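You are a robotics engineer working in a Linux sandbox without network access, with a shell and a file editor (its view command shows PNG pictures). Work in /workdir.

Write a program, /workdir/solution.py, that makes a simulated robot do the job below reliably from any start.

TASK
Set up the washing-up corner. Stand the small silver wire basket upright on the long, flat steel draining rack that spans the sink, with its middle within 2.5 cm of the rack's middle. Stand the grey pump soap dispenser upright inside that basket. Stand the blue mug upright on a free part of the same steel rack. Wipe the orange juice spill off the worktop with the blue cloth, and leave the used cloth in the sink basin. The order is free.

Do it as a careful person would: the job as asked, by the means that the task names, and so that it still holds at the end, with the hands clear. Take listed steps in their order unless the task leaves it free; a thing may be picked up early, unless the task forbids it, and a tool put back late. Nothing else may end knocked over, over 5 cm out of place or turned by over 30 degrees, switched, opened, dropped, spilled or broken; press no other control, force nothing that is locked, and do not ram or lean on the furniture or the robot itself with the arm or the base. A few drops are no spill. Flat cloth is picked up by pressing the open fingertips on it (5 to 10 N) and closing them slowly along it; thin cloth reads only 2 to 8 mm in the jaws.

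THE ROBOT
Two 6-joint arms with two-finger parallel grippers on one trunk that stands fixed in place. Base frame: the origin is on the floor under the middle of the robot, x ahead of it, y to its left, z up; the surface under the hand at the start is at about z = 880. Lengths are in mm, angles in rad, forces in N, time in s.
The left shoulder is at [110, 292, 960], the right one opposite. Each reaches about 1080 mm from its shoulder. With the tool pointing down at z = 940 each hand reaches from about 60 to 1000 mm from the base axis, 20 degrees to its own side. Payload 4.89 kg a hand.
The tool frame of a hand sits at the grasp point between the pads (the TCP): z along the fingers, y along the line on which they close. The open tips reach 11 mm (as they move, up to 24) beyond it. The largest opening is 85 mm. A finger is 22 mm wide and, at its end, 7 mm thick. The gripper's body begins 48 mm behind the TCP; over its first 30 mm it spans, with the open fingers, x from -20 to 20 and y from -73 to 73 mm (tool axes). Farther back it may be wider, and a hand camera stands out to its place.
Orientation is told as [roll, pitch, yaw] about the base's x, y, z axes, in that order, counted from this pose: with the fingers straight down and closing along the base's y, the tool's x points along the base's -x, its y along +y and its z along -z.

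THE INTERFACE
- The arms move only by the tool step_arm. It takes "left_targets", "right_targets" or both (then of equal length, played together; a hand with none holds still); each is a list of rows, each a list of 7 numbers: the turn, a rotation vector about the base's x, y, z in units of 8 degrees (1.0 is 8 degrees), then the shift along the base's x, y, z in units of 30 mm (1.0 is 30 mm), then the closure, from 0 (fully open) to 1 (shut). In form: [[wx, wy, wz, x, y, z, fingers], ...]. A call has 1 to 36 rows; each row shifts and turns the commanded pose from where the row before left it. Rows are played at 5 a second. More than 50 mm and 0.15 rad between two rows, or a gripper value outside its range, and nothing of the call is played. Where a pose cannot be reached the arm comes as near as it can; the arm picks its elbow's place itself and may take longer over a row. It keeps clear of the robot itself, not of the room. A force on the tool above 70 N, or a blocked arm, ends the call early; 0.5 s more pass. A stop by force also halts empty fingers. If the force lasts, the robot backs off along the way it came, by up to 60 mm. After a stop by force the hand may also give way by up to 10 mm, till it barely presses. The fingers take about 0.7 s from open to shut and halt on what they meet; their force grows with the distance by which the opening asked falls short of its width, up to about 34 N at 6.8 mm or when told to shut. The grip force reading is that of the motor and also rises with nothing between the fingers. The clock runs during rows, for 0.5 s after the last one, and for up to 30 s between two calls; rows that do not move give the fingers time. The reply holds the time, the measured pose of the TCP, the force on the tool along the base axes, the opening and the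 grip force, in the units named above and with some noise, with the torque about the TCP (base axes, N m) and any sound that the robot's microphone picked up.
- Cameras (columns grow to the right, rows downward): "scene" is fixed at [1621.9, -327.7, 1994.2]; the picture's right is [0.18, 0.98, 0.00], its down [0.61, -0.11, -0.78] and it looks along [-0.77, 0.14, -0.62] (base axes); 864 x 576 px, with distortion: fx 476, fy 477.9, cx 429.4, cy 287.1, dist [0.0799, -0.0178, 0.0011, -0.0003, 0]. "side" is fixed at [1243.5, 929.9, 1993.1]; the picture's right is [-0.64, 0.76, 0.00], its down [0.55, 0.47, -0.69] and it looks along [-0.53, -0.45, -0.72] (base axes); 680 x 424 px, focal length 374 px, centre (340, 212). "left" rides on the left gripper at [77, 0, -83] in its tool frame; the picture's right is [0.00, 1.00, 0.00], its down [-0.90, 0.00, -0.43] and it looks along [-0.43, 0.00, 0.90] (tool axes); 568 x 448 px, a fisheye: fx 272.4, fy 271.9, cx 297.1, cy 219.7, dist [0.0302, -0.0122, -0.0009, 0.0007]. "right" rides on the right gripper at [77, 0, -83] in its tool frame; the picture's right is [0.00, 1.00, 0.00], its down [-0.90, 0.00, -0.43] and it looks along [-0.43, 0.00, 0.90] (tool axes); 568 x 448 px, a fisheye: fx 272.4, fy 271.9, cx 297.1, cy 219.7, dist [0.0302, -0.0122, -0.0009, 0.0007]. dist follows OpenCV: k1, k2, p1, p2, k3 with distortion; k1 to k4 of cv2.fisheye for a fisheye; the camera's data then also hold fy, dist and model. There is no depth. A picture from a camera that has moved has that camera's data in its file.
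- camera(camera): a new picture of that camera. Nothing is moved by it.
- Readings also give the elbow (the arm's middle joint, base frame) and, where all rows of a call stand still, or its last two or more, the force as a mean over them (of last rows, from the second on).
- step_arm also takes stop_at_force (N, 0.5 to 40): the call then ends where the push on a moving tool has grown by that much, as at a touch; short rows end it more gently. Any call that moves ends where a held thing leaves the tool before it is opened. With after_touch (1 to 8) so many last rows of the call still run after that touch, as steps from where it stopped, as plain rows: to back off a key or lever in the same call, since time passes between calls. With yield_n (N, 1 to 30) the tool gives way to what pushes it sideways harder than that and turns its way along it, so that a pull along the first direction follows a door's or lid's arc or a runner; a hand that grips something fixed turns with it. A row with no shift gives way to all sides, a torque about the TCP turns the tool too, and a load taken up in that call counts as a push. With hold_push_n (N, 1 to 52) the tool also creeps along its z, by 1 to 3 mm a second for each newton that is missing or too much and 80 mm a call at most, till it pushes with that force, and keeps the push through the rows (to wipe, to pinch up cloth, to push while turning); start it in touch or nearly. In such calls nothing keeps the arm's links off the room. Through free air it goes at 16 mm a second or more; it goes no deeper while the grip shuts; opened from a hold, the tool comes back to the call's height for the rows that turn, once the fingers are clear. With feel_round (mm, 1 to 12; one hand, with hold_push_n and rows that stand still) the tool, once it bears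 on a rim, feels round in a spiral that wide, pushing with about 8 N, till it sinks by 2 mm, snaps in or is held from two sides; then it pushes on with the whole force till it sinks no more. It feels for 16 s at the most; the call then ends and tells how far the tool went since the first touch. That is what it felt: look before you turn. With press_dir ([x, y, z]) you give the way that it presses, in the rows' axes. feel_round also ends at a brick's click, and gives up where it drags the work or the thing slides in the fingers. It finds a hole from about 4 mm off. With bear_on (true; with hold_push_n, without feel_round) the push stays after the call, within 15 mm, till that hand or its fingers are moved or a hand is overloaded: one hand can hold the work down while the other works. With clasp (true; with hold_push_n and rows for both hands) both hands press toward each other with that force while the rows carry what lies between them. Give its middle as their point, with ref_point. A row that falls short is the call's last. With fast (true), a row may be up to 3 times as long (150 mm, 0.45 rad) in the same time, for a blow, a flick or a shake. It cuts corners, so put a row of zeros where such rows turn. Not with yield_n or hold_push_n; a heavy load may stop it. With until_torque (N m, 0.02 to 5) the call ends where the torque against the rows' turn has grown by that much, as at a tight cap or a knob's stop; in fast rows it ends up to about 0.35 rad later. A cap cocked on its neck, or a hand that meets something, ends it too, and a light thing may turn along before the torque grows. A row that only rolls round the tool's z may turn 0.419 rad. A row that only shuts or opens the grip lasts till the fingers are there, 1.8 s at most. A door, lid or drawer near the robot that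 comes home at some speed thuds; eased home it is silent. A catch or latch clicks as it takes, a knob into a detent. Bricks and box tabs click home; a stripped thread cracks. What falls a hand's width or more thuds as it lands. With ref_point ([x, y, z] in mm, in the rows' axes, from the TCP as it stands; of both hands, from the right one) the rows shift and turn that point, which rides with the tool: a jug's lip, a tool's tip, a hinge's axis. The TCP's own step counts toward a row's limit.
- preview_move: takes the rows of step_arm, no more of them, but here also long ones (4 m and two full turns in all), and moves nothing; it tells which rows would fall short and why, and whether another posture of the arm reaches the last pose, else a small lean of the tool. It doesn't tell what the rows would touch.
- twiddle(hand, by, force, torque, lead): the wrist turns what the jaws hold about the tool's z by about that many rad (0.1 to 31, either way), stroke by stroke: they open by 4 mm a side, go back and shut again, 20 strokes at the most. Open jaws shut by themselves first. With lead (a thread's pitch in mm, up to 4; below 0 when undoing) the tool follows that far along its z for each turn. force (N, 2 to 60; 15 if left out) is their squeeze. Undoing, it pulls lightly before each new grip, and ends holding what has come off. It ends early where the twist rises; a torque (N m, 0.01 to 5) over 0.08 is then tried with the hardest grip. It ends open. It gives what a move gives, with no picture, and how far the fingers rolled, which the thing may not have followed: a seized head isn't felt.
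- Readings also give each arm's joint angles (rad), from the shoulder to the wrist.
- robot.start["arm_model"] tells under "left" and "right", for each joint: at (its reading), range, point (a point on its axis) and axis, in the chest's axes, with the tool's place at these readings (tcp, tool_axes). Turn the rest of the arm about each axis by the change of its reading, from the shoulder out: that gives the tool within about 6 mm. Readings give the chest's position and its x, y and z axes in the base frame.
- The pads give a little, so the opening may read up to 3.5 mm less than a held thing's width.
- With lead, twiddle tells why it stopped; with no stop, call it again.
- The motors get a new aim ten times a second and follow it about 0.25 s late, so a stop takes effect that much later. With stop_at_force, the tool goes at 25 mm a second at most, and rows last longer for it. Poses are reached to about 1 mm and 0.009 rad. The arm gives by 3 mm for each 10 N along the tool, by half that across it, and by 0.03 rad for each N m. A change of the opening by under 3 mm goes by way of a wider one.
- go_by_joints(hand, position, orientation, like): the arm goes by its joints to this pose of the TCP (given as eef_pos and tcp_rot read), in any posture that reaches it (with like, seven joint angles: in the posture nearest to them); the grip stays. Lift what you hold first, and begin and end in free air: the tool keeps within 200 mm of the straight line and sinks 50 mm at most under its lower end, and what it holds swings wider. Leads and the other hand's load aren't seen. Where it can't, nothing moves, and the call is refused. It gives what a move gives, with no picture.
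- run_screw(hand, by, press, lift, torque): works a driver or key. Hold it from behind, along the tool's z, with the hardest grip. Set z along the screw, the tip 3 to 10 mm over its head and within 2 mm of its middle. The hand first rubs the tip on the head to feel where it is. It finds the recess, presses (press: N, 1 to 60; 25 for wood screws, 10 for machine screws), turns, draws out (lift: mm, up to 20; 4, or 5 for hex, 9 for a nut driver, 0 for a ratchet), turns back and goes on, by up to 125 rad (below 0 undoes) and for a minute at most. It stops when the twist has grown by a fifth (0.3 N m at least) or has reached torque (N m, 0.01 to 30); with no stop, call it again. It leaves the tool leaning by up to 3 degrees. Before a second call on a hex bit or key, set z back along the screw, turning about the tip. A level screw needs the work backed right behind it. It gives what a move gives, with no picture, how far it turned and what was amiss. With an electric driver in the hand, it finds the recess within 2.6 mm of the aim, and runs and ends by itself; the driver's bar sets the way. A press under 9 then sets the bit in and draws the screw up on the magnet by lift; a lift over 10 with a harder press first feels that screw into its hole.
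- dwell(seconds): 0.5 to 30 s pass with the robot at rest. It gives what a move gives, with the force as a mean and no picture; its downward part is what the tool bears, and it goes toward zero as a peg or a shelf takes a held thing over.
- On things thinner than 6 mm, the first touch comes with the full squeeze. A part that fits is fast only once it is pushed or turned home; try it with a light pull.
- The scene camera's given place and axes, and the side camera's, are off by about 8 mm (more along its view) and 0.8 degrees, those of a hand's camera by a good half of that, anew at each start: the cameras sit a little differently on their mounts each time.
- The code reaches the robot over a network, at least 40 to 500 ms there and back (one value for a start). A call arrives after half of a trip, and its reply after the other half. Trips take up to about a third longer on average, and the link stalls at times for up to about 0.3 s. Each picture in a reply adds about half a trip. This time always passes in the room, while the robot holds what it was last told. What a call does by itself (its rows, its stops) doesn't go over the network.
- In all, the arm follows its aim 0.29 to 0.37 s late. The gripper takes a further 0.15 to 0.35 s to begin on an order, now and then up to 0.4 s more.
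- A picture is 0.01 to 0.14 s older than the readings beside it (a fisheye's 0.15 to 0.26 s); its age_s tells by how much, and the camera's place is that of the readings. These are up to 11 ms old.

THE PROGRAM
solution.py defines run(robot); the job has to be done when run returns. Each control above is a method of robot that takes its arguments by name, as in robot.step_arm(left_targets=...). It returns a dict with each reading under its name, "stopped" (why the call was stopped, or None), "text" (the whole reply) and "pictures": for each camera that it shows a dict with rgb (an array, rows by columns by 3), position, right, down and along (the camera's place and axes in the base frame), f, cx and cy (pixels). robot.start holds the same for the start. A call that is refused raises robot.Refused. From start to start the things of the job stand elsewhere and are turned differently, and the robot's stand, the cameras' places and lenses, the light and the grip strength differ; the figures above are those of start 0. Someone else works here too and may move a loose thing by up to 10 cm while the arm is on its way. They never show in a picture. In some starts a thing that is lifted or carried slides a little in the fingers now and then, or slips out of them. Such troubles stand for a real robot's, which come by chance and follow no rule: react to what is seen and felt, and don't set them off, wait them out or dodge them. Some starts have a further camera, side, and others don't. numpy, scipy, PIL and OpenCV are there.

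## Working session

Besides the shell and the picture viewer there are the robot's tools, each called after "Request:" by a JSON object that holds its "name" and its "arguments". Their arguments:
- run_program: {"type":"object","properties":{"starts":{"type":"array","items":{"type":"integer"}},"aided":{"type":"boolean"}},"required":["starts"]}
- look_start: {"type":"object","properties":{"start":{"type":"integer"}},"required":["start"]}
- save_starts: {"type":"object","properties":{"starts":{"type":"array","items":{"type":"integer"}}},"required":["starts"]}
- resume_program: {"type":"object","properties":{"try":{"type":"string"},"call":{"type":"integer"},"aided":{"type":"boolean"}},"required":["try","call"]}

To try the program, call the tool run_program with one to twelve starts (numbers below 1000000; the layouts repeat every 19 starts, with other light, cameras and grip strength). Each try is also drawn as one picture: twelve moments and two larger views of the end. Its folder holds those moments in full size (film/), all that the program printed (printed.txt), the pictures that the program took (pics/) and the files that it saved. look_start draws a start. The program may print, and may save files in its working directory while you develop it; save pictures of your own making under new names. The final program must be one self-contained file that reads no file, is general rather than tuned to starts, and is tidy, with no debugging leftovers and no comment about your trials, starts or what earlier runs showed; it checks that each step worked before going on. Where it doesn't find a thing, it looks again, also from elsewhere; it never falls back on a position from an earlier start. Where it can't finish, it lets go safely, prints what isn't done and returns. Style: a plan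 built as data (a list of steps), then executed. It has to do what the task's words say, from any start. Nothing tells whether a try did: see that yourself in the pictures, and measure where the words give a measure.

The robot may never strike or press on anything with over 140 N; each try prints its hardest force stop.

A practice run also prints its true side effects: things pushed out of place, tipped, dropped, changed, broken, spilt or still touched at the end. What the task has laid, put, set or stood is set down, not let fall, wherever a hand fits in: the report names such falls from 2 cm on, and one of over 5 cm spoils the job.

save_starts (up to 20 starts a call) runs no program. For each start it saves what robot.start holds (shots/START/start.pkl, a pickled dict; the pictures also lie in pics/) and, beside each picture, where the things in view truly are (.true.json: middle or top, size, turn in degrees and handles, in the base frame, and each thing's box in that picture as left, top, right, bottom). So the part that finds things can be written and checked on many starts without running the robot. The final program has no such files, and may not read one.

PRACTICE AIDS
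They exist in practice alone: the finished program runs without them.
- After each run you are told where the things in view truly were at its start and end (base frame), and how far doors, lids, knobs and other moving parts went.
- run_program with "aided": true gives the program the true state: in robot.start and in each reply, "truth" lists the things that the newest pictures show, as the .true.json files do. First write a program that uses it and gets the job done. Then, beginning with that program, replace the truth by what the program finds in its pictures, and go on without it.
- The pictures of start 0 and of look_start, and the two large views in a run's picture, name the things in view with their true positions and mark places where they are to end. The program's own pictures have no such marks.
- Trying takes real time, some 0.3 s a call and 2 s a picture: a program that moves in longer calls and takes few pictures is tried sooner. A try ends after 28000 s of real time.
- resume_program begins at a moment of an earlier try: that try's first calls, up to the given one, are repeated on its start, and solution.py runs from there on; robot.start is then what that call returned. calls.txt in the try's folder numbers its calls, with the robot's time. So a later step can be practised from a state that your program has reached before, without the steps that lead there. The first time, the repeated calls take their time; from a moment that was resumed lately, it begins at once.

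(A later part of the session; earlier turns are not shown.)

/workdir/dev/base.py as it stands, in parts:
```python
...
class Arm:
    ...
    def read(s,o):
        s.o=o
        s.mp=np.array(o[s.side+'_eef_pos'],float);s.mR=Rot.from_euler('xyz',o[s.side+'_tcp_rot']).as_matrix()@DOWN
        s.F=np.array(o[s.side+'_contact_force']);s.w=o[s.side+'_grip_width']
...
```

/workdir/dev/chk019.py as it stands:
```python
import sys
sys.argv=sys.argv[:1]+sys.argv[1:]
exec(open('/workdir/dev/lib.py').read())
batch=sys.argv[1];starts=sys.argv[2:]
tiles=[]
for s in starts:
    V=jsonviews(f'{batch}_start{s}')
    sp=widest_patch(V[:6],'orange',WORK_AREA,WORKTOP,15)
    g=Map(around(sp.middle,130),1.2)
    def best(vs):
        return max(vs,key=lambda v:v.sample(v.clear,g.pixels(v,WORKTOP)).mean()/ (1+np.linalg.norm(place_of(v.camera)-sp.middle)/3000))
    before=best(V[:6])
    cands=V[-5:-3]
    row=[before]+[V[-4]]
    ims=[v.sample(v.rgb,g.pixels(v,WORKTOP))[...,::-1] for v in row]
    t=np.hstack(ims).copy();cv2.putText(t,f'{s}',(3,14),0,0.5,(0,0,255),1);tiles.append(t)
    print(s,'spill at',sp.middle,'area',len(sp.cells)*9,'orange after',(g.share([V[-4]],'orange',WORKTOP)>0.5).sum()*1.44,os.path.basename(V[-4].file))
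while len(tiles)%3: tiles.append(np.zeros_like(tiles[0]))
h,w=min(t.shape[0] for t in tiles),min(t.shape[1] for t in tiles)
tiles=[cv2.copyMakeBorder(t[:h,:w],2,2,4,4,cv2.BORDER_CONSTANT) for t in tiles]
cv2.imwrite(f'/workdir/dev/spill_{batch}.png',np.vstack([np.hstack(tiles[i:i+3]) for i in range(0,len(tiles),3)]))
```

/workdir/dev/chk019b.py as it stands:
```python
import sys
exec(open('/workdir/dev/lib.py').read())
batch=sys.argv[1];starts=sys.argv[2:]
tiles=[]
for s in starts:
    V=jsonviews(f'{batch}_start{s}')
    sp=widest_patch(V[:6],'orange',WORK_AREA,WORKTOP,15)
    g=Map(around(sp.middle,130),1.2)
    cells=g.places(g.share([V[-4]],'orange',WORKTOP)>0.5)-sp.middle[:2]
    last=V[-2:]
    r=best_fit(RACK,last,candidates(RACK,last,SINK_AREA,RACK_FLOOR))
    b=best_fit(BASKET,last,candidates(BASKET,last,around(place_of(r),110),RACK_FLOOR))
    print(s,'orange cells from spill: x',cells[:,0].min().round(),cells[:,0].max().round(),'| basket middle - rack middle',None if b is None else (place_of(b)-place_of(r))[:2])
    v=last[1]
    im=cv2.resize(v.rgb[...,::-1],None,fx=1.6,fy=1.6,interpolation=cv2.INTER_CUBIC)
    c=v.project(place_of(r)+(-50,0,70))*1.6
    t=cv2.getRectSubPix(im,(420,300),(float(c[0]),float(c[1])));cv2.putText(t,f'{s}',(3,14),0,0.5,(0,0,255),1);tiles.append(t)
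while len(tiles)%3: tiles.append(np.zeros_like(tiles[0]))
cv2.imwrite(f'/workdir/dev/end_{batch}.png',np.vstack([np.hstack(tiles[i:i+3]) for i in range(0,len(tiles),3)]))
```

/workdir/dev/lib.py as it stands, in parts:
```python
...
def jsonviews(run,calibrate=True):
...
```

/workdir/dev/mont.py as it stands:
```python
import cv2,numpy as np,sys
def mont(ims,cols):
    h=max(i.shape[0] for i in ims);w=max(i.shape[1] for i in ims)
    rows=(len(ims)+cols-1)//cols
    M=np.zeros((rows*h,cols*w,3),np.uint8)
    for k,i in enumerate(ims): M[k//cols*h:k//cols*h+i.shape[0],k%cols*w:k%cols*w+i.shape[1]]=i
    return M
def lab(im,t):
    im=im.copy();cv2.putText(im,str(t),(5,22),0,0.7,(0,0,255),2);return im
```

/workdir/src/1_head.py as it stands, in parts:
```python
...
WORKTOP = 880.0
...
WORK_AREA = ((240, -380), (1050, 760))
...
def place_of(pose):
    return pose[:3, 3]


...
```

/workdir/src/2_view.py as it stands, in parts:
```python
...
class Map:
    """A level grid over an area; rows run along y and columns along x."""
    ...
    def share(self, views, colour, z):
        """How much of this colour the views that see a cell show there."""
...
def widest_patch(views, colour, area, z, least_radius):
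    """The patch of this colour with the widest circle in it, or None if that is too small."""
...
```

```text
truly, at the start (base frame, mm): wire sponge basket top [440.0, 133.0, 884.0], turned -90.0 degrees; wire draining rack top [787.0, 545.0, 849.0], turned -90.0 degrees; soap dispenser middle [470.0, 20.0, 959.0], turned -90.0 degrees; mug middle [868.0, 266.0, 927.0], turned -84.0 degrees; dish cloth middle [549.0, -184.0, 896.0], its own corners [[512.0, -139.0, 881.0], [479.0, -215.0, 881.0], [621.0, -233.0, 881.0], [625.0, -63.0, 892.0]], 29% lying open; sink top [690.0, 880.0, 683.0], turned -90.0 degrees; soap pump middle [466.0, 20.0, 1073.0], slid to -0.0 (shut 0.0, open 12.0); pump collar middle [470.0, 20.0, 973.0], turned -90.0 degrees; sponge middle [610.0, 350.0, 896.0]; steel flask middle [967.0, 630.0, 1021.0], turned -89.0 degrees; scouring pad middle [745.0, 245.0, 885.0], turned -86.0 degrees; outer shelf hook middle [937.0, 708.0, 1036.0], slid to 0.0 (shut 0.0, open -15.0); bottle brush middle [653.0, 150.0, 912.0], turned -90.0 degrees; inner shelf hook middle [937.0, 748.0, 1036.0], slid to 0.0 (shut 0.0, open -40.0); yellow cover release button middle [944.0, 237.0, 1078.0], slid to -0.0 (shut 0.0, open 3.0); yellow spout cover middle [978.0, 249.0, 1097.0], turned to -0.0 degrees (shut 0.0, open 176.0)
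truly, at the end (base frame, mm): wire sponge basket top [821.0, 548.0, 854.0], turned 1.0 degrees; wire draining rack top [787.0, 545.0, 849.0], turned -90.0 degrees; soap dispenser middle [804.0, 550.0, 934.0], turned 1.0 degrees; mug middle [633.0, 533.0, 897.0], turned -43.0 degrees; dish cloth middle [671.0, 828.0, 701.0], its own corners [[614.0, 882.0, 685.0], [626.0, 822.0, 686.0], [699.0, 791.0, 685.0], [711.0, 833.0, 683.0]], 17% lying open; sink top [690.0, 880.0, 683.0], turned -90.0 degrees; soap pump middle [804.0, 545.0, 1048.0], slid to -0.0 (shut 0.0, open 12.0); pump collar middle [804.0, 550.0, 948.0], turned 1.0 degrees; outer shelf hook middle [937.0, 708.0, 1036.0], slid to 0.0 (shut 0.0, open -15.0); inner shelf hook middle [937.0, 748.0, 1036.0], slid to 0.0 (shut 0.0, open -40.0); steel flask middle [967.0, 630.0, 1021.0], turned -89.0 degrees; green spout cover middle [930.0, 846.0, 1057.0], turned to 175.9 degrees (shut 0.0, open 176.0); spout seal middle [978.0, 743.0, 1027.0], turned -90.0 degrees; sealing ring middle [985.0, 741.0, 1024.0], turned -90.0 degrees; tap spout middle [874.0, 934.0, 1063.0], turned to 0.0 degrees (shut 0.0, open -50.0); flask lid with green cover middle [989.0, 845.0, 1044.0], turned -91.0 degrees
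truly, parts that move: soap pump slides from 0 (shut) to 12 (open) mm: -0 at the start, -0 to -0 on the way, -0 at the end; outer shelf hook slides from 0 (shut) to -15 (open) mm: 0 at the start, 0 to 0 on the way, 0 at the end; inner shelf hook slides from 0 (shut) to -40 (open) mm: 0 at the start, 0 to 0 on the way, 0 at the end; yellow cover release button slides from 0 (shut) to 3 (open) mm: -0 at the start, -0 to -0 on the way, -0 at the end; yellow spout cover turns from 0 (shut) to 176 (open) degrees: -0 at the start, -0 to -0 on the way, -0 at the end; bottle holder slides from 0 (shut) to 350 (open) mm: 0.1 at the start, 0.1 to 0.1 on the way, 0.1 at the end; spray bottle trigger turns from 0 (shut) to 20 (open) degrees: -0 at the start, -0 to -0 on the way, -0 at the end; green spout cover turns from 0 (shut) to 176 (open) degrees: 175.9 at the start, 175.9 to 175.9 on the way, 175.9 at the end

start 228: the program ran to its end; ended at 479 s after 226 calls; force stops 0; side effects: none; picture: runs/025_start228/film.png
truly, at the start (base frame, mm): wire sponge basket top [288.0, 120.0, 884.0], turned -90.0 degrees; wire draining rack top [687.0, 545.0, 849.0], turned -90.0 degrees; soap dispenser middle [370.0, 20.0, 959.0], turned -90.0 degrees; mug middle [768.0, 245.0, 927.0], turned 88.0 degrees; dish cloth middle [449.0, -184.0, 896.0], its own corners [[412.0, -139.0, 881.0], [379.0, -215.0, 881.0], [521.0, -233.0, 881.0], [525.0, -63.0, 892.0]], 29% lying open; sink top [590.0, 880.0, 683.0], turned -90.0 degrees; soap pump middle [366.0, 20.0, 1073.0], slid to -0.0 (shut 0.0, open 12.0); pump collar middle [370.0, 20.0, 973.0], turned -90.0 degrees; dish brush middle [557.0, -180.0, 900.0], turned -91.0 degrees; sponge middle [510.0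, 350.0, 896.0]; bottle brush middle [553.0, 150.0, 912.0], turned -90.0 degrees; side plate middle [690.0, 60.0, 890.0], turned -90.0 degrees; tumbler middle [692.0, -300.0, 950.0], turned -90.0 degrees; steel flask middle [867.0, 630.0, 1021.0], turned -89.0 degrees; outer shelf hook middle [837.0, 708.0, 1036.0], slid to 0.0 (shut 0.0, open -15.0); scouring pad middle [645.0, 245.0, 885.0], turned -86.0 degrees
truly, at the end (base frame, mm): wire sponge basket top [721.0, 547.0, 854.0], turned 0.0 degrees; wire draining rack top [687.0, 545.0, 849.0], turned -90.0 degrees; soap dispenser middle [707.0, 548.0, 934.0], turned -1.0 degrees; mug middle [508.0, 558.0, 897.0], turned 133.0 degrees; dish cloth middle [576.0, 827.0, 701.0], its own corners [[499.0, 908.0, 685.0], [530.0, 824.0, 686.0], [616.0, 795.0, 689.0], [630.0, 832.0, 684.0]], 17% lying open; sink top [590.0, 880.0, 683.0], turned -90.0 degrees; soap pump middle [707.0, 544.0, 1048.0], slid to -0.0 (shut 0.0, open 12.0); pump collar middle [707.0, 548.0, 948.0], turned -1.0 degrees; outer shelf hook middle [837.0, 708.0, 1036.0], slid to 0.0 (shut 0.0, open -15.0); steel flask middle [867.0, 630.0, 1021.0], turned -89.0 degrees; inner shelf hook middle [837.0, 748.0, 1036.0], slid to 0.0 (shut 0.0, open -40.0); green spout cover middle [830.0, 846.0, 1057.0], turned to 175.9 degrees (shut 0.0, open 176.0); spout seal middle [878.0, 743.0, 1027.0], turned -90.0 degrees; sealing ring middle [885.0, 741.0, 1024.0], turned -90.0 degrees; tap spout middle [774.0, 934.0, 1063.0], turned to 0.0 degrees (shut 0.0, open -50.0); flask lid with green cover middle [889.0, 845.0, 1044.0], turned -91.0 degrees
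truly, parts that move: soap pump slides from 0 (shut) to 12 (open) mm: -0 at the start, -0 to -0 on the way, -0 at the end; outer shelf hook slides from 0 (shut) to -15 (open) mm: 0 at the start, 0 to 0 on the way, 0 at the end; inner shelf hook slides from 0 (shut) to -40 (open) mm: 0 at the start, 0 to 0 on the way, 0 at the end; spray bottle trigger turns from 0 (shut) to 20 (open) degrees: -0 at the start, -0 to -0 on the way, -0 at the end; yellow cover release button slides from 0 (shut) to 3 (open) mm: -0 at the start, -0 to -0 on the way, -0 at the end; yellow spout cover turns from 0 (shut) to 176 (open) degrees: -0 at the start, -0 to -0 on the way, -0 at the end; bottle holder slides from 0 (shut) to 350 (open) mm: 0.1 at the start, 0.1 to 0.1 on the way, 0.1 at the end; green spout cover turns from 0 (shut) to 176 (open) degrees: 175.9 at the start, 175.9 to 175.9 on the way, 175.9 at the end

start 229: the program ran to its end; ended at 471 s after 220 calls; force stops 0; side effects: none; picture: runs/025_start229/film.png
truly, at the start (base frame, mm): wire sponge basket top [325.0, 111.0, 884.0], turned -90.0 degrees; wire draining rack top [686.0, 545.0, 849.0], turned -90.0 degrees; soap dispenser middle [370.0, 20.0, 959.0], turned -90.0 degrees; mug middle [770.0, 302.0, 927.0], turned -90.0 degrees; dish cloth middle [449.0, -184.0, 896.0], its own corners [[412.0, -139.0, 881.0], [379.0, -215.0, 881.0], [521.0, -233.0, 881.0], [525.0, -63.0, 892.0]], 29% lying open; sink top [590.0, 880.0, 683.0], turned -90.0 degrees; soap pump middle [366.0, 20.0, 1073.0], slid to -0.0 (shut 0.0, open 12.0); pump collar middle [370.0, 20.0, 973.0], turned -90.0 degrees; bottle brush middle [553.0, 150.0, 912.0], turned -90.0 degrees; sponge middle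 [510.0, 350.0, 896.0]; side plate middle [690.0, 60.0, 890.0], turned -90.0 degrees; dish brush middle [557.0, -180.0, 900.0], turned -91.0 degrees; scouring pad middle [645.0, 245.0, 885.0], turned -86.0 degrees; spray bottle trigger middle [879.0, 66.0, 1105.0], turned to -0.0 degrees (shut 0.0, open 20.0); tumbler middle [692.0, -300.0, 950.0], turned -90.0 degrees; steel flask middle [867.0, 630.0, 1021.0], turned -89.0 degrees
truly, at the end (base frame, mm): wire sponge basket top [721.0, 547.0, 854.0], turned 0.0 degrees; wire draining rack top [687.0, 545.0, 849.0], turned -90.0 degrees; soap dispenser middle [706.0, 548.0, 934.0], turned -1.0 degrees; mug middle [532.0, 533.0, 897.0], turned -45.0 degrees; dish cloth middle [575.0, 830.0, 703.0], its own corners [[508.0, 874.0, 685.0], [526.0, 821.0, 685.0], [612.0, 792.0, 683.0], [618.0, 839.0, 683.0]], 17% lying open; sink top [590.0, 880.0, 683.0], turned -90.0 degrees; soap pump middle [706.0, 544.0, 1048.0], slid to -0.0 (shut 0.0, open 12.0); pump collar middle [706.0, 548.0, 948.0], turned -1.0 degrees; outer shelf hook middle [836.0, 708.0, 1036.0], slid to 0.0 (shut 0.0, open -15.0); steel flask middle [867.0, 630.0, 1021.0], turned -89.0 degrees; inner shelf hook middle [836.0, 748.0, 1036.0], slid to 0.0 (shut 0.0, open -40.0); green spout cover middle [830.0, 847.0, 1057.0], turned to 175.9 degrees (shut 0.0, open 176.0); spout seal middle [878.0, 743.0, 1027.0], turned -90.0 degrees; sealing ring middle [884.0, 741.0, 1024.0], turned -90.0 degrees; tap spout middle [773.0, 934.0, 1063.0], turned to 0.0 degrees (shut 0.0, open -50.0); flask lid with green cover middle [889.0, 846.0, 1044.0], turned -91.0 degrees
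truly, parts that move: soap pump slides from 0 (shut) to 12 (open) mm: -0 at the start, -0 to -0 on the way, -0 at the end; spray bottle trigger turns from 0 (shut) to 20 (open) degrees: -0 at the start, -0 to -0 on the way, -0 at the end; yellow cover release button slides from 0 (shut) to 3 (open) mm: -0 at the start, -0 to -0 on the way, -0 at the end; yellow spout cover turns from 0 (shut) to 176 (open) degrees: -0 at the start, -0 to -0 on the way, -0 at the end; outer shelf hook slides from 0 (shut) to -15 (open) mm: 0 at the start, 0 to 0 on the way, 0 at the end; bottle holder slides from 0 (shut) to 350 (open) mm: 0.1 at the start, 0.1 to 0.1 on the way, 0.1 at the end; inner shelf hook slides from 0 (shut) to -40 (open) mm: 0 at the start, 0 to 0 on the way, 0 at the end; green spout cover turns from 0 (shut) to 176 (open) degrees: 175.9 at the start, 175.9 to 175.9 on the way, 175.9 at the end

start 230: the program ran to its end; ended at 387 s after 218 calls; force stops 0; side effects: none; picture: runs/025_start230/film.png
truly, at the start (base frame, mm): wire sponge basket top [355.0, 125.0, 884.0], turned -90.0 degrees; wire draining rack top [687.0, 545.0, 849.0], turned -90.0 degrees; soap dispenser middle [370.0, 20.0, 959.0], turned -90.0 degrees; mug middle [774.0, 389.0, 927.0], turned -167.0 degrees; dish cloth middle [449.0, -184.0, 896.0], its own corners [[412.0, -139.0, 881.0], [379.0, -215.0, 881.0], [521.0, -233.0, 881.0], [525.0, -63.0, 892.0]], 29% lying open; sink top [590.0, 880.0, 683.0], turned -90.0 degrees; soap pump middle [366.0, 20.0, 1073.0], slid to -0.0 (shut 0.0, open 12.0); pump collar middle [370.0, 20.0, 973.0], turned -90.0 degrees; sponge middle [510.0, 350.0, 896.0]; bottle brush middle [553.0, 150.0, 912.0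], turned -90.0 degrees; dish brush middle [557.0, -180.0, 900.0], turned -91.0 degrees; scouring pad middle [645.0, 245.0, 885.0], turned -86.0 degrees; side plate middle [690.0, 60.0, 890.0], turned -90.0 degrees
truly, at the end (base frame, mm): wire sponge basket top [721.0, 547.0, 854.0], turned 0.0 degrees; wire draining rack top [687.0, 545.0, 849.0], turned -90.0 degrees; soap dispenser middle [706.0, 548.0, 934.0], turned 0.0 degrees; mug middle [504.0, 546.0, 897.0], turned 180.0 degrees; dish cloth middle [579.0, 832.0, 703.0], its own corners [[527.0, 877.0, 685.0], [528.0, 819.0, 685.0], [606.0, 794.0, 683.0], [626.0, 836.0, 683.0]], 16% lying open; sink top [590.0, 880.0, 683.0], turned -90.0 degrees; soap pump middle [706.0, 544.0, 1048.0], slid to -0.0 (shut 0.0, open 12.0); pump collar middle [706.0, 548.0, 948.0], turned 0.0 degrees; outer shelf hook middle [837.0, 708.0, 1036.0], slid to 0.0 (shut 0.0, open -15.0); steel flask middle [867.0, 630.0, 1021.0], turned -89.0 degrees; inner shelf hook middle [837.0, 748.0, 1036.0], slid to 0.0 (shut 0.0, open -40.0); green spout cover middle [830.0, 846.0, 1057.0], turned to 175.9 degrees (shut 0.0, open 176.0); spout seal middle [878.0, 743.0, 1027.0], turned -90.0 degrees; sealing ring middle [885.0, 741.0, 1024.0], turned -90.0 degrees; tap spout middle [774.0, 934.0, 1063.0], turned to 0.0 degrees (shut 0.0, open -50.0); flask lid with green cover middle [889.0, 845.0, 1044.0], turned -91.0 degrees
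truly, parts that move: soap pump slides from 0 (shut) to 12 (open) mm: -0 at the start, -0 to -0 on the way, -0 at the end; yellow cover release button slides from 0 (shut) to 3 (open) mm: -0 at the start, -0 to -0 on the way, -0 at the end; yellow spout cover turns from 0 (shut) to 176 (open) degrees: -0 at the start, -0 to -0 on the way, -0 at the end; outer shelf hook slides from 0 (shut) to -15 (open) mm: 0 at the start, 0 to 0 on the way, 0 at the end; inner shelf hook slides from 0 (shut) to -40 (open) mm: 0 at the start, 0 to 0 on the way, 0 at the end; bottle holder slides from 0 (shut) to 350 (open) mm: 0.1 at the start, 0.1 to 0.1 on the way, 0.1 at the end; spray bottle trigger turns from 0 (shut) to 20 (open) degrees: -0 at the start, -0 to -0 on the way, -0 at the end; green spout cover turns from 0 (shut) to 176 (open) degrees: 175.9 at the start, 175.9 to 175.9 on the way, 175.9 at the end

start 231: the program ran to its end; ended at 432 s after 249 calls; force stops 0; side effects: none; picture: runs/025_start231/film.png
truly, at the start (base frame, mm): wire sponge basket top [448.0, 140.0, 884.0], turned -90.0 degrees; wire draining rack top [787.0, 545.0, 849.0], turned -90.0 degrees; soap dispenser middle [470.0, 20.0, 959.0], turned -90.0 degrees; mug middle [933.0, 376.0, 927.0], turned 180.0 degrees; dish cloth middle [549.0, -184.0, 896.0], its own corners [[512.0, -139.0, 881.0], [479.0, -215.0, 881.0], [621.0, -233.0, 881.0], [625.0, -63.0, 892.0]], 29% lying open; sink top [690.0, 880.0, 683.0], turned -90.0 degrees; soap pump middle [466.0, 20.0, 1073.0], slid to -0.0 (shut 0.0, open 12.0); pump collar middle [470.0, 20.0, 973.0], turned -90.0 degrees; sponge middle [610.0, 350.0, 896.0]; bottle brush middle [653.0, 150.0, 912.0],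 turned -90.0 degrees; dish brush middle [657.0, -180.0, 900.0], turned -91.0 degrees; side plate middle [790.0, 60.0, 890.0], turned -90.0 degrees
truly, at the end (base frame, mm): wire sponge basket top [817.0, 547.0, 854.0], turned 1.0 degrees; wire draining rack top [787.0, 545.0, 849.0], turned -90.0 degrees; soap dispenser middle [801.0, 547.0, 934.0], turned 0.0 degrees; mug middle [614.0, 529.0, 897.0], turned -115.0 degrees; dish cloth middle [674.0, 829.0, 701.0], its own corners [[649.0, 877.0, 684.0], [622.0, 827.0, 685.0], [715.0, 811.0, 686.0], [707.0, 820.0, 683.0]], 18% lying open; sink top [690.0, 880.0, 683.0], turned -90.0 degrees; soap pump middle [801.0, 543.0, 1048.0], slid to -0.0 (shut 0.0, open 12.0); pump collar middle [801.0, 547.0, 948.0], turned 0.0 degrees; outer shelf hook middle [937.0, 708.0, 1036.0], slid to 0.0 (shut 0.0, open -15.0); steel flask middle [967.0, 630.0, 1021.0], turned -89.0 degrees; inner shelf hook middle [937.0, 748.0, 1036.0], slid to 0.0 (shut 0.0, open -40.0); green spout cover middle [930.0, 846.0, 1057.0], turned to 175.9 degrees (shut 0.0, open 176.0); spout seal middle [978.0, 743.0, 1027.0], turned -90.0 degrees; sealing ring middle [985.0, 741.0, 1024.0], turned -90.0 degrees; tap spout middle [874.0, 934.0, 1063.0], turned to 0.0 degrees (shut 0.0, open -50.0); flask lid with green cover middle [989.0, 845.0, 1044.0], turned -91.0 degrees
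truly, parts that move: soap pump slides from 0 (shut) to 12 (open) mm: -0 at the start, -0 to -0 on the way, -0 at the end; yellow cover release button slides from 0 (shut) to 3 (open) mm: -0 at the start, -0 to -0 on the way, -0 at the end; yellow spout cover turns from 0 (shut) to 176 (open) degrees: -0 at the start, -0 to -0 on the way, -0 at the end; outer shelf hook slides from 0 (shut) to -15 (open) mm: 0 at the start, 0 to 0 on the way, 0 at the end; spray bottle trigger turns from 0 (shut) to 20 (open) degrees: -0 at the start, -0 to -0 on the way, -0 at the end; inner shelf hook slides from 0 (shut) to -40 (open) mm: 0 at the start, 0 to 0 on the way, 0 at the end; bottle holder slides from 0 (shut) to 350 (open) mm: 0.1 at the start, 0.1 to 0.1 on the way, 0.1 at the end; green spout cover turns from 0 (shut) to 176 (open) degrees: 175.9 at the start, 175.9 to 175.9 on the way, 175.9 at the end

start 232: the program ran to its end; ended at 464 s after 223 calls; force stops 0; side effects: none; picture: runs/025_start232/film.png
truly, at the start (base frame, mm): wire sponge basket top [435.0, 83.0, 884.0], turned -90.0 degrees; wire draining rack top [687.0, 495.0, 849.0], turned -90.0 degrees; soap dispenser middle [370.0, -30.0, 959.0], turned -90.0 degrees; mug middle [770.0, 252.0, 927.0], turned -90.0 degrees; dish cloth middle [449.0, -234.0, 896.0], its own corners [[412.0, -189.0, 881.0], [379.0, -265.0, 881.0], [521.0, -283.0, 881.0], [525.0, -113.0, 892.0]], 29% lying open; sink top [590.0, 830.0, 683.0], turned -90.0 degrees; soap pump middle [366.0, -30.0, 1073.0], slid to -0.0 (shut 0.0, open 12.0); pump collar middle [370.0, -30.0, 973.0], turned -90.0 degrees; sponge middle [510.0, 300.0, 896.0]; dish brush middle [557.0, -230.0, 900.0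], turned -91.0 degrees; bottle brush middle [553.0, 100.0, 912.0], turned -90.0 degrees; scouring pad middle [645.0, 195.0, 885.0], turned -86.0 degrees; side plate middle [690.0, 10.0, 890.0], turned -90.0 degrees; spray bottle trigger middle [879.0, 16.0, 1105.0], turned to -0.0 degrees (shut 0.0, open 20.0); tumbler middle [692.0, -350.0, 950.0], turned -90.0 degrees; steel flask middle [867.0, 580.0, 1021.0], turned -89.0 degrees
truly, at the end (base frame, mm): wire sponge basket top [719.0, 498.0, 854.0], turned 0.0 degrees; wire draining rack top [687.0, 495.0, 849.0], turned -90.0 degrees; soap dispenser middle [702.0, 497.0, 934.0], turned -1.0 degrees; mug middle [533.0, 486.0, 897.0], turned -45.0 degrees; dish cloth middle [576.0, 784.0, 701.0], its own corners [[533.0, 847.0, 685.0], [529.0, 786.0, 687.0], [602.0, 741.0, 685.0], [624.0, 784.0, 683.0]], 18% lying open; sink top [590.0, 830.0, 683.0], turned -90.0 degrees; soap pump middle [702.0, 493.0, 1048.0], slid to -0.0 (shut 0.0, open 12.0); pump collar middle [702.0, 497.0, 948.0], turned -1.0 degrees; outer shelf hook middle [837.0, 658.0, 1036.0], slid to 0.0 (shut 0.0, open -15.0); steel flask middle [867.0, 580.0, 1021.0], turned -89.0 degrees; inner shelf hook middle [837.0, 698.0, 1036.0], slid to 0.0 (shut 0.0, open -40.0); green spout cover middle [830.0, 796.0, 1057.0], turned to 175.9 degrees (shut 0.0, open 176.0); spout seal middle [878.0, 693.0, 1027.0], turned -90.0 degrees; sealing ring middle [885.0, 691.0, 1024.0], turned -90.0 degrees; tap spout middle [774.0, 884.0, 1063.0], turned to 0.0 degrees (shut 0.0, open -50.0); flask lid with green cover middle [889.0, 795.0, 1044.0], turned -91.0 degrees
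truly, parts that move: soap pump slides from 0 (shut) to 12 (open) mm: -0 at the start, -0 to -0 on the way, -0 at the end; spray bottle trigger turns from 0 (shut) to 20 (open) degrees: -0 at the start, -0 to -0 on the way, -0 at the end; yellow cover release button slides from 0 (shut) to 3 (open) mm: -0 at the start, -0 to -0 on the way, -0 at the end; yellow spout cover turns from 0 (shut) to 176 (open) degrees: -0 at the start, -0 to -0 on the way, -0 at the end; outer shelf hook slides from 0 (shut) to -15 (open) mm: 0 at the start, 0 to 0 on the way, 0 at the end; inner shelf hook slides from 0 (shut) to -40 (open) mm: 0 at the start, 0 to 0 on the way, 0 at the end; bottle holder slides from 0 (shut) to 350 (open) mm: 0.1 at the start, 0.1 to 0.1 on the way, 0.1 at the end; green spout cover turns from 0 (shut) to 176 (open) degrees: 175.9 at the start, 175.9 to 175.9 on the way, 175.9 at the end

start 233: the program ran to its end; ended at 410 s after 226 calls; force stops 0; side effects: none; picture: runs/025_start233/film.png
truly, at the start (base frame, mm): wire sponge basket top [359.0, 76.0, 884.0], turned -90.0 degrees; wire draining rack top [686.0, 495.0, 849.0], turned -90.0 degrees; soap dispenser middle [370.0, -30.0, 959.0], turned -90.0 degrees; mug middle [720.0, 326.0, 927.0], turned -2.0 degrees; dish cloth middle [449.0, -234.0, 896.0], its own corners [[412.0, -189.0, 881.0], [379.0, -265.0, 881.0], [521.0, -283.0, 881.0], [525.0, -113.0, 892.0]], 29% lying open; sink top [590.0, 830.0, 683.0], turned -90.0 degrees; soap pump middle [366.0, -30.0, 1073.0], slid to -0.0 (shut 0.0, open 12.0); pump collar middle [370.0, -30.0, 973.0], turned -90.0 degrees; sponge middle [510.0, 300.0, 896.0]; bottle brush middle [553.0, 100.0, 912.0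], turned -90.0 degrees; dish brush middle [557.0, -230.0, 900.0], turned -91.0 degrees; scouring pad middle [645.0, 195.0, 885.0], turned -86.0 degrees; side plate middle [690.0, 10.0, 890.0], turned -90.0 degrees; yellow cover release button middle [844.0, 187.0, 1078.0], slid to -0.0 (shut 0.0, open 3.0); steel flask middle [867.0, 580.0, 1021.0], turned -89.0 degrees; yellow spout cover middle [878.0, 199.0, 1097.0], turned to -0.0 degrees (shut 0.0, open 176.0)
truly, at the end (base frame, mm): wire sponge basket top [721.0, 500.0, 854.0], turned 0.0 degrees; wire draining rack top [687.0, 495.0, 849.0], turned -90.0 degrees; soap dispenser middle [703.0, 500.0, 934.0], turned 0.0 degrees; mug middle [532.0, 486.0, 897.0], turned -37.0 degrees; dish cloth middle [574.0, 779.0, 703.0], its own corners [[504.0, 815.0, 685.0], [526.0, 772.0, 687.0], [640.0, 757.0, 682.0], [605.0, 781.0, 683.0]], 16% lying open; sink top [590.0, 830.0, 683.0], turned -90.0 degrees; soap pump middle [703.0, 496.0, 1048.0], slid to -0.0 (shut 0.0, open 12.0); pump collar middle [703.0, 500.0, 948.0], turned 0.0 degrees; outer shelf hook middle [836.0, 658.0, 1036.0], slid to 0.0 (shut 0.0, open -15.0); steel flask middle [867.0, 580.0, 1021.0], turned -89.0 degrees; inner shelf hook middle [836.0, 698.0, 1036.0], slid to 0.0 (shut 0.0, open -40.0); green spout cover middle [830.0, 797.0, 1057.0], turned to 175.9 degrees (shut 0.0, open 176.0); spout seal middle [878.0, 693.0, 1027.0], turned -90.0 degrees; sealing ring middle [884.0, 691.0, 1024.0], turned -90.0 degrees; tap spout middle [773.0, 884.0, 1063.0], turned to 0.0 degrees (shut 0.0, open -50.0); flask lid with green cover middle [889.0, 796.0, 1044.0], turned -91.0 degrees
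truly, parts that move: soap pump slides from 0 (shut) to 12 (open) mm: -0 at the start, -0 to -0 on the way, -0 at the end; yellow cover release button slides from 0 (shut) to 3 (open) mm: -0 at the start, -0 to -0 on the way, -0 at the end; yellow spout cover turns from 0 (shut) to 176 (open) degrees: -0 at the start, -0 to -0 on the way, -0 at the end; outer shelf hook slides from 0 (shut) to -15 (open) mm: 0 at the start, 0 to 0 on the way, 0 at the end; inner shelf hook slides from 0 (shut) to -40 (open) mm: 0 at the start, 0 to 0 on the way, 0 at the end; bottle holder slides from 0 (shut) to 350 (open) mm: 0.1 at the start, 0.1 to 0.1 on the way, 0.1 at the end; spray bottle trigger turns from 0 (shut) to 20 (open) degrees: -0 at the start, -0 to -0 on the way, -0 at the end; green spout cover turns from 0 (shut) to 176 (open) degrees: 175.9 at the start, 175.9 to 175.9 on the way, 175.9 at the end

start 234: the program ran to its end; ended at 419 s after 236 calls; force stops 0; side effects: none; picture: runs/025_start234/film.png
truly, at the start (base frame, mm): wire sponge basket top [325.0, 126.0, 884.0], turned -90.0 degrees; wire draining rack top [687.0, 545.0, 849.0], turned -90.0 degrees; soap dispenser middle [370.0, 20.0, 959.0], turned -90.0 degrees; mug middle [770.0, 302.0, 927.0], turned -90.0 degrees; dish cloth middle [449.0, -184.0, 896.0], its own corners [[412.0, -139.0, 881.0], [379.0, -215.0, 881.0], [521.0, -233.0, 881.0], [525.0, -63.0, 892.0]], 29% lying open; sink top [590.0, 880.0, 683.0], turned -90.0 degrees; soap pump middle [366.0, 20.0, 1073.0], slid to -0.0 (shut 0.0, open 12.0); pump collar middle [370.0, 20.0, 973.0], turned -90.0 degrees; sponge middle [510.0, 350.0, 896.0]; bottle brush middle [553.0, 150.0, 912.0],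 turned -90.0 degrees; scouring pad middle [645.0, 245.0, 885.0], turned -86.0 degrees; dish brush middle [557.0, -180.0, 900.0], turned -91.0 degrees; side plate middle [690.0, 60.0, 890.0], turned -90.0 degrees
truly, at the end (base frame, mm): wire sponge basket top [722.0, 548.0, 854.0], turned 1.0 degrees; wire draining rack top [687.0, 545.0, 849.0], turned -90.0 degrees; soap dispenser middle [705.0, 549.0, 934.0], turned 1.0 degrees; mug middle [531.0, 534.0, 897.0], turned -48.0 degrees; dish cloth middle [578.0, 832.0, 703.0], its own corners [[535.0, 892.0, 685.0], [536.0, 829.0, 685.0], [648.0, 800.0, 682.0], [617.0, 832.0, 683.0]], 18% lying open; sink top [590.0, 880.0, 683.0], turned -90.0 degrees; soap pump middle [705.0, 545.0, 1048.0], slid to -0.0 (shut 0.0, open 12.0); pump collar middle [705.0, 549.0, 948.0], turned 1.0 degrees; outer shelf hook middle [837.0, 708.0, 1036.0], slid to 0.0 (shut 0.0, open -15.0); inner shelf hook middle [837.0, 748.0, 1036.0], slid to 0.0 (shut 0.0, open -40.0); steel flask middle [867.0, 630.0, 1021.0], turned -89.0 degrees; green spout cover middle [830.0, 846.0, 1057.0], turned to 175.9 degrees (shut 0.0, open 176.0); spout seal middle [878.0, 743.0, 1027.0], turned -90.0 degrees; sealing ring middle [885.0, 741.0, 1024.0], turned -90.0 degrees; tap spout middle [774.0, 934.0, 1063.0], turned to 0.0 degrees (shut 0.0, open -50.0); flask lid with green cover middle [889.0, 845.0, 1044.0], turned -91.0 degrees
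truly, parts that move: soap pump slides from 0 (shut) to 12 (open) mm: -0 at the start, -0 to -0 on the way, -0 at the end; yellow cover release button slides from 0 (shut) to 3 (open) mm: -0 at the start, -0 to -0 on the way, -0 at the end; yellow spout cover turns from 0 (shut) to 176 (open) degrees: -0 at the start, -0 to -0 on the way, -0 at the end; outer shelf hook slides from 0 (shut) to -15 (open) mm: 0 at the start, 0 to 0 on the way, 0 at the end; inner shelf hook slides from 0 (shut) to -40 (open) mm: 0 at the start, 0 to 0 on the way, 0 at the end; bottle holder slides from 0 (shut) to 350 (open) mm: 0.1 at the start, 0.1 to 0.1 on the way, 0.1 at the end; spray bottle trigger turns from 0 (shut) to 20 (open) degrees: -0 at the start, -0 to -0 on the way, -0 at the end; green spout cover turns from 0 (shut) to 176 (open) degrees: 175.9 at the start, 175.9 to 175.9 on the way, 175.9 at the end

start 235: the program ran to its end; ended at 384 s after 222 calls; force stops 0; side effects: none; picture: runs/025_start235/film.png
truly, at the start (base frame, mm): wire sponge basket top [458.0, 125.0, 884.0], turned -90.0 degrees; wire draining rack top [686.0, 545.0, 849.0], turned -90.0 degrees; soap dispenser middle [370.0, 20.0, 959.0], turned -90.0 degrees; mug middle [770.0, 302.0, 927.0], turned -90.0 degrees; dish cloth middle [449.0, -184.0, 896.0], its own corners [[412.0, -139.0, 881.0], [379.0, -215.0, 881.0], [521.0, -233.0, 881.0], [525.0, -63.0, 892.0]], 29% lying open; sink top [590.0, 880.0, 683.0], turned -90.0 degrees; soap pump middle [366.0, 20.0, 1073.0], slid to -0.0 (shut 0.0, open 12.0); pump collar middle [370.0, 20.0, 973.0], turned -90.0 degrees; dish brush middle [557.0, -180.0, 900.0], turned -91.0 degrees; sponge middle [510.0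, 350.0, 896.0]; bottle brush middle [553.0, 150.0, 912.0], turned -90.0 degrees; side plate middle [690.0, 60.0, 890.0], turned -90.0 degrees; tumbler middle [692.0, -300.0, 950.0], turned -90.0 degrees; dish rack middle [775.0, -260.0, 943.0], turned -90.0 degrees; scouring pad middle [645.0, 245.0, 885.0], turned -86.0 degrees; spray bottle trigger middle [879.0, 66.0, 1105.0], turned to -0.0 degrees (shut 0.0, open 20.0)
truly, at the end (base frame, mm): wire sponge basket top [722.0, 548.0, 854.0], turned 0.0 degrees; wire draining rack top [687.0, 545.0, 849.0], turned -90.0 degrees; soap dispenser middle [706.0, 549.0, 934.0], turned 0.0 degrees; mug middle [534.0, 533.0, 897.0], turned -49.0 degrees; dish cloth middle [576.0, 831.0, 702.0], its own corners [[509.0, 869.0, 685.0], [525.0, 826.0, 685.0], [617.0, 803.0, 683.0], [619.0, 835.0, 683.0]], 16% lying open; sink top [590.0, 880.0, 683.0], turned -90.0 degrees; soap pump middle [706.0, 545.0, 1048.0], slid to -0.0 (shut 0.0, open 12.0); pump collar middle [706.0, 549.0, 948.0], turned 0.0 degrees; outer shelf hook middle [836.0, 708.0, 1036.0], slid to 0.0 (shut 0.0, open -15.0); steel flask middle [867.0, 630.0, 1021.0], turned -89.0 degrees; inner shelf hook middle [836.0, 748.0, 1036.0], slid to 0.0 (shut 0.0, open -40.0); green spout cover middle [830.0, 847.0, 1057.0], turned to 175.9 degrees (shut 0.0, open 176.0); spout seal middle [878.0, 743.0, 1027.0], turned -90.0 degrees; sealing ring middle [884.0, 741.0, 1024.0], turned -90.0 degrees; tap spout middle [773.0, 934.0, 1063.0], turned to 0.0 degrees (shut 0.0, open -50.0); flask lid with green cover middle [889.0, 846.0, 1044.0], turned -91.0 degrees
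truly, parts that move: soap pump slides from 0 (shut) to 12 (open) mm: -0 at the start, -0 to -0 on the way, -0 at the end; spray bottle trigger turns from 0 (shut) to 20 (open) degrees: -0 at the start, -0 to -0 on the way, -0 at the end; yellow cover release button slides from 0 (shut) to 3 (open) mm: -0 at the start, -0 to -0 on the way, -0 at the end; yellow spout cover turns from 0 (shut) to 176 (open) degrees: -0 at the start, -0 to -0 on the way, -0 at the end; outer shelf hook slides from 0 (shut) to -15 (open) mm: 0 at the start, 0 to 0 on the way, 0 at the end; bottle holder slides from 0 (shut) to 350 (open) mm: 0.1 at the start, 0.1 to 0.1 on the way, 0.1 at the end; inner shelf hook slides from 0 (shut) to -40 (open) mm: 0 at the start, 0 to 0 on the way, 0 at the end; green spout cover turns from 0 (shut) to 176 (open) degrees: 175.9 at the start, 175.9 to 175.9 on the way, 175.9 at the end
```

```bash
cd /workdir; S="224 225 226 227 228 229 230 231 232 233 234 235"; python3 dev/chk019.py 025 $S > /tmp/a.txt 2>&1 & python3 dev/chk019b.py 025 $S; wait; python3 - <<'E'
exec(open('/workdir/dev/lib.py').read())
for s in range(224,236):
    V=jsonviews(f'025_start{s}',False)
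    sp=widest_patch(V[:6],'orange',WORK_AREA,WORKTOP,15)
    g=Map((sp.cells.min(0)-35,sp.cells.max(0)+35),2.0);t=g.share([V[-4]],'warmth',WORKTOP);d=t-max(np.median(t),0)
    n=sum(np.abs(place_of(v.hand)[:2]-sp.middle[:2]-(0,-270)).max()<20 and v.hand[2,3]>1180 and v.hand[2,3]<1200 for v in V[20:])
    print(s,'wipes',n,'tint left',d.max().round(3))
V=jsonviews('025_start224');ims=[]
for v in V:
    n=int(os.path.basename(v.file)[:3])
    if len(ims)<20 and n>=196 and v.hand[0,3]>650:
        im=cv2.resize(v.rgb[...,::-1],None,fx=.5,fy=.5,interpolation=cv2.INTER_AREA).copy()
        cv2.putText(im,f'{n} {np.round(place_of(v.hand))}',(3,14),0,0.45,(0,0,255),1);ims.append(im)
while len(ims)%5: ims.append(np.zeros_like(ims[0]))
cv2.imwrite('/workdir/dev/mug224.png',np.vstack([np.hstack(ims[i:i+5]) for i in range(0,len(ims),5)]))
E
```

```text
224 orange cells from spill: x 94.0 129.0 | basket middle - rack middle [0.5 1. ]
225 orange cells from spill: x 96.0 129.0 | basket middle - rack middle [-1.   2.4]
226 orange cells from spill: x 94.0 129.0 | basket middle - rack middle [-1.3 -0.4]
227 orange cells from spill: x 96.0 129.0 | basket middle - rack middle [1.3 0.8]
228 orange cells from spill: x 96.0 129.0 | basket middle - rack middle [0.1 0.7]
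229 orange cells from spill: x 97.0 129.0 | basket middle - rack middle [0.2 1. ]
230 orange cells from spill: x 96.0 129.0 | basket middle - rack middle [-0.6  1.3]
231 orange cells from spill: x 99.0 129.0 | basket middle - rack middle [-7.1  0.8]
232 orange cells from spill: x 97.0 129.0 | basket middle - rack middle [-1.9  1.1]
233 orange cells from spill: x 96.0 129.0 | basket middle - rack middle [-1.7  2.3]
234 orange cells from spill: x 94.0 129.0 | basket middle - rack middle [-0.1  0.5]
235 orange cells from spill: x 97.0 129.0 | basket middle - rack middle [-0.1  1.8]
224 wipes 1 tint left 0.007
225 wipes 1 tint left 0.022
226 wipes 1 tint left 0.04
227 wipes 1 tint left 0.0
228 wipes 1 tint left 0.012
229 wipes 1 tint left 0.008
230 wipes 1 tint left 0.005
231 wipes 2 tint left 0.01
232 wipes 1 tint left 0.005
233 wipes 1 tint left 0.0
234 wipes 2 tint left 0.0
235 wipes 1 tint left 0.008
```

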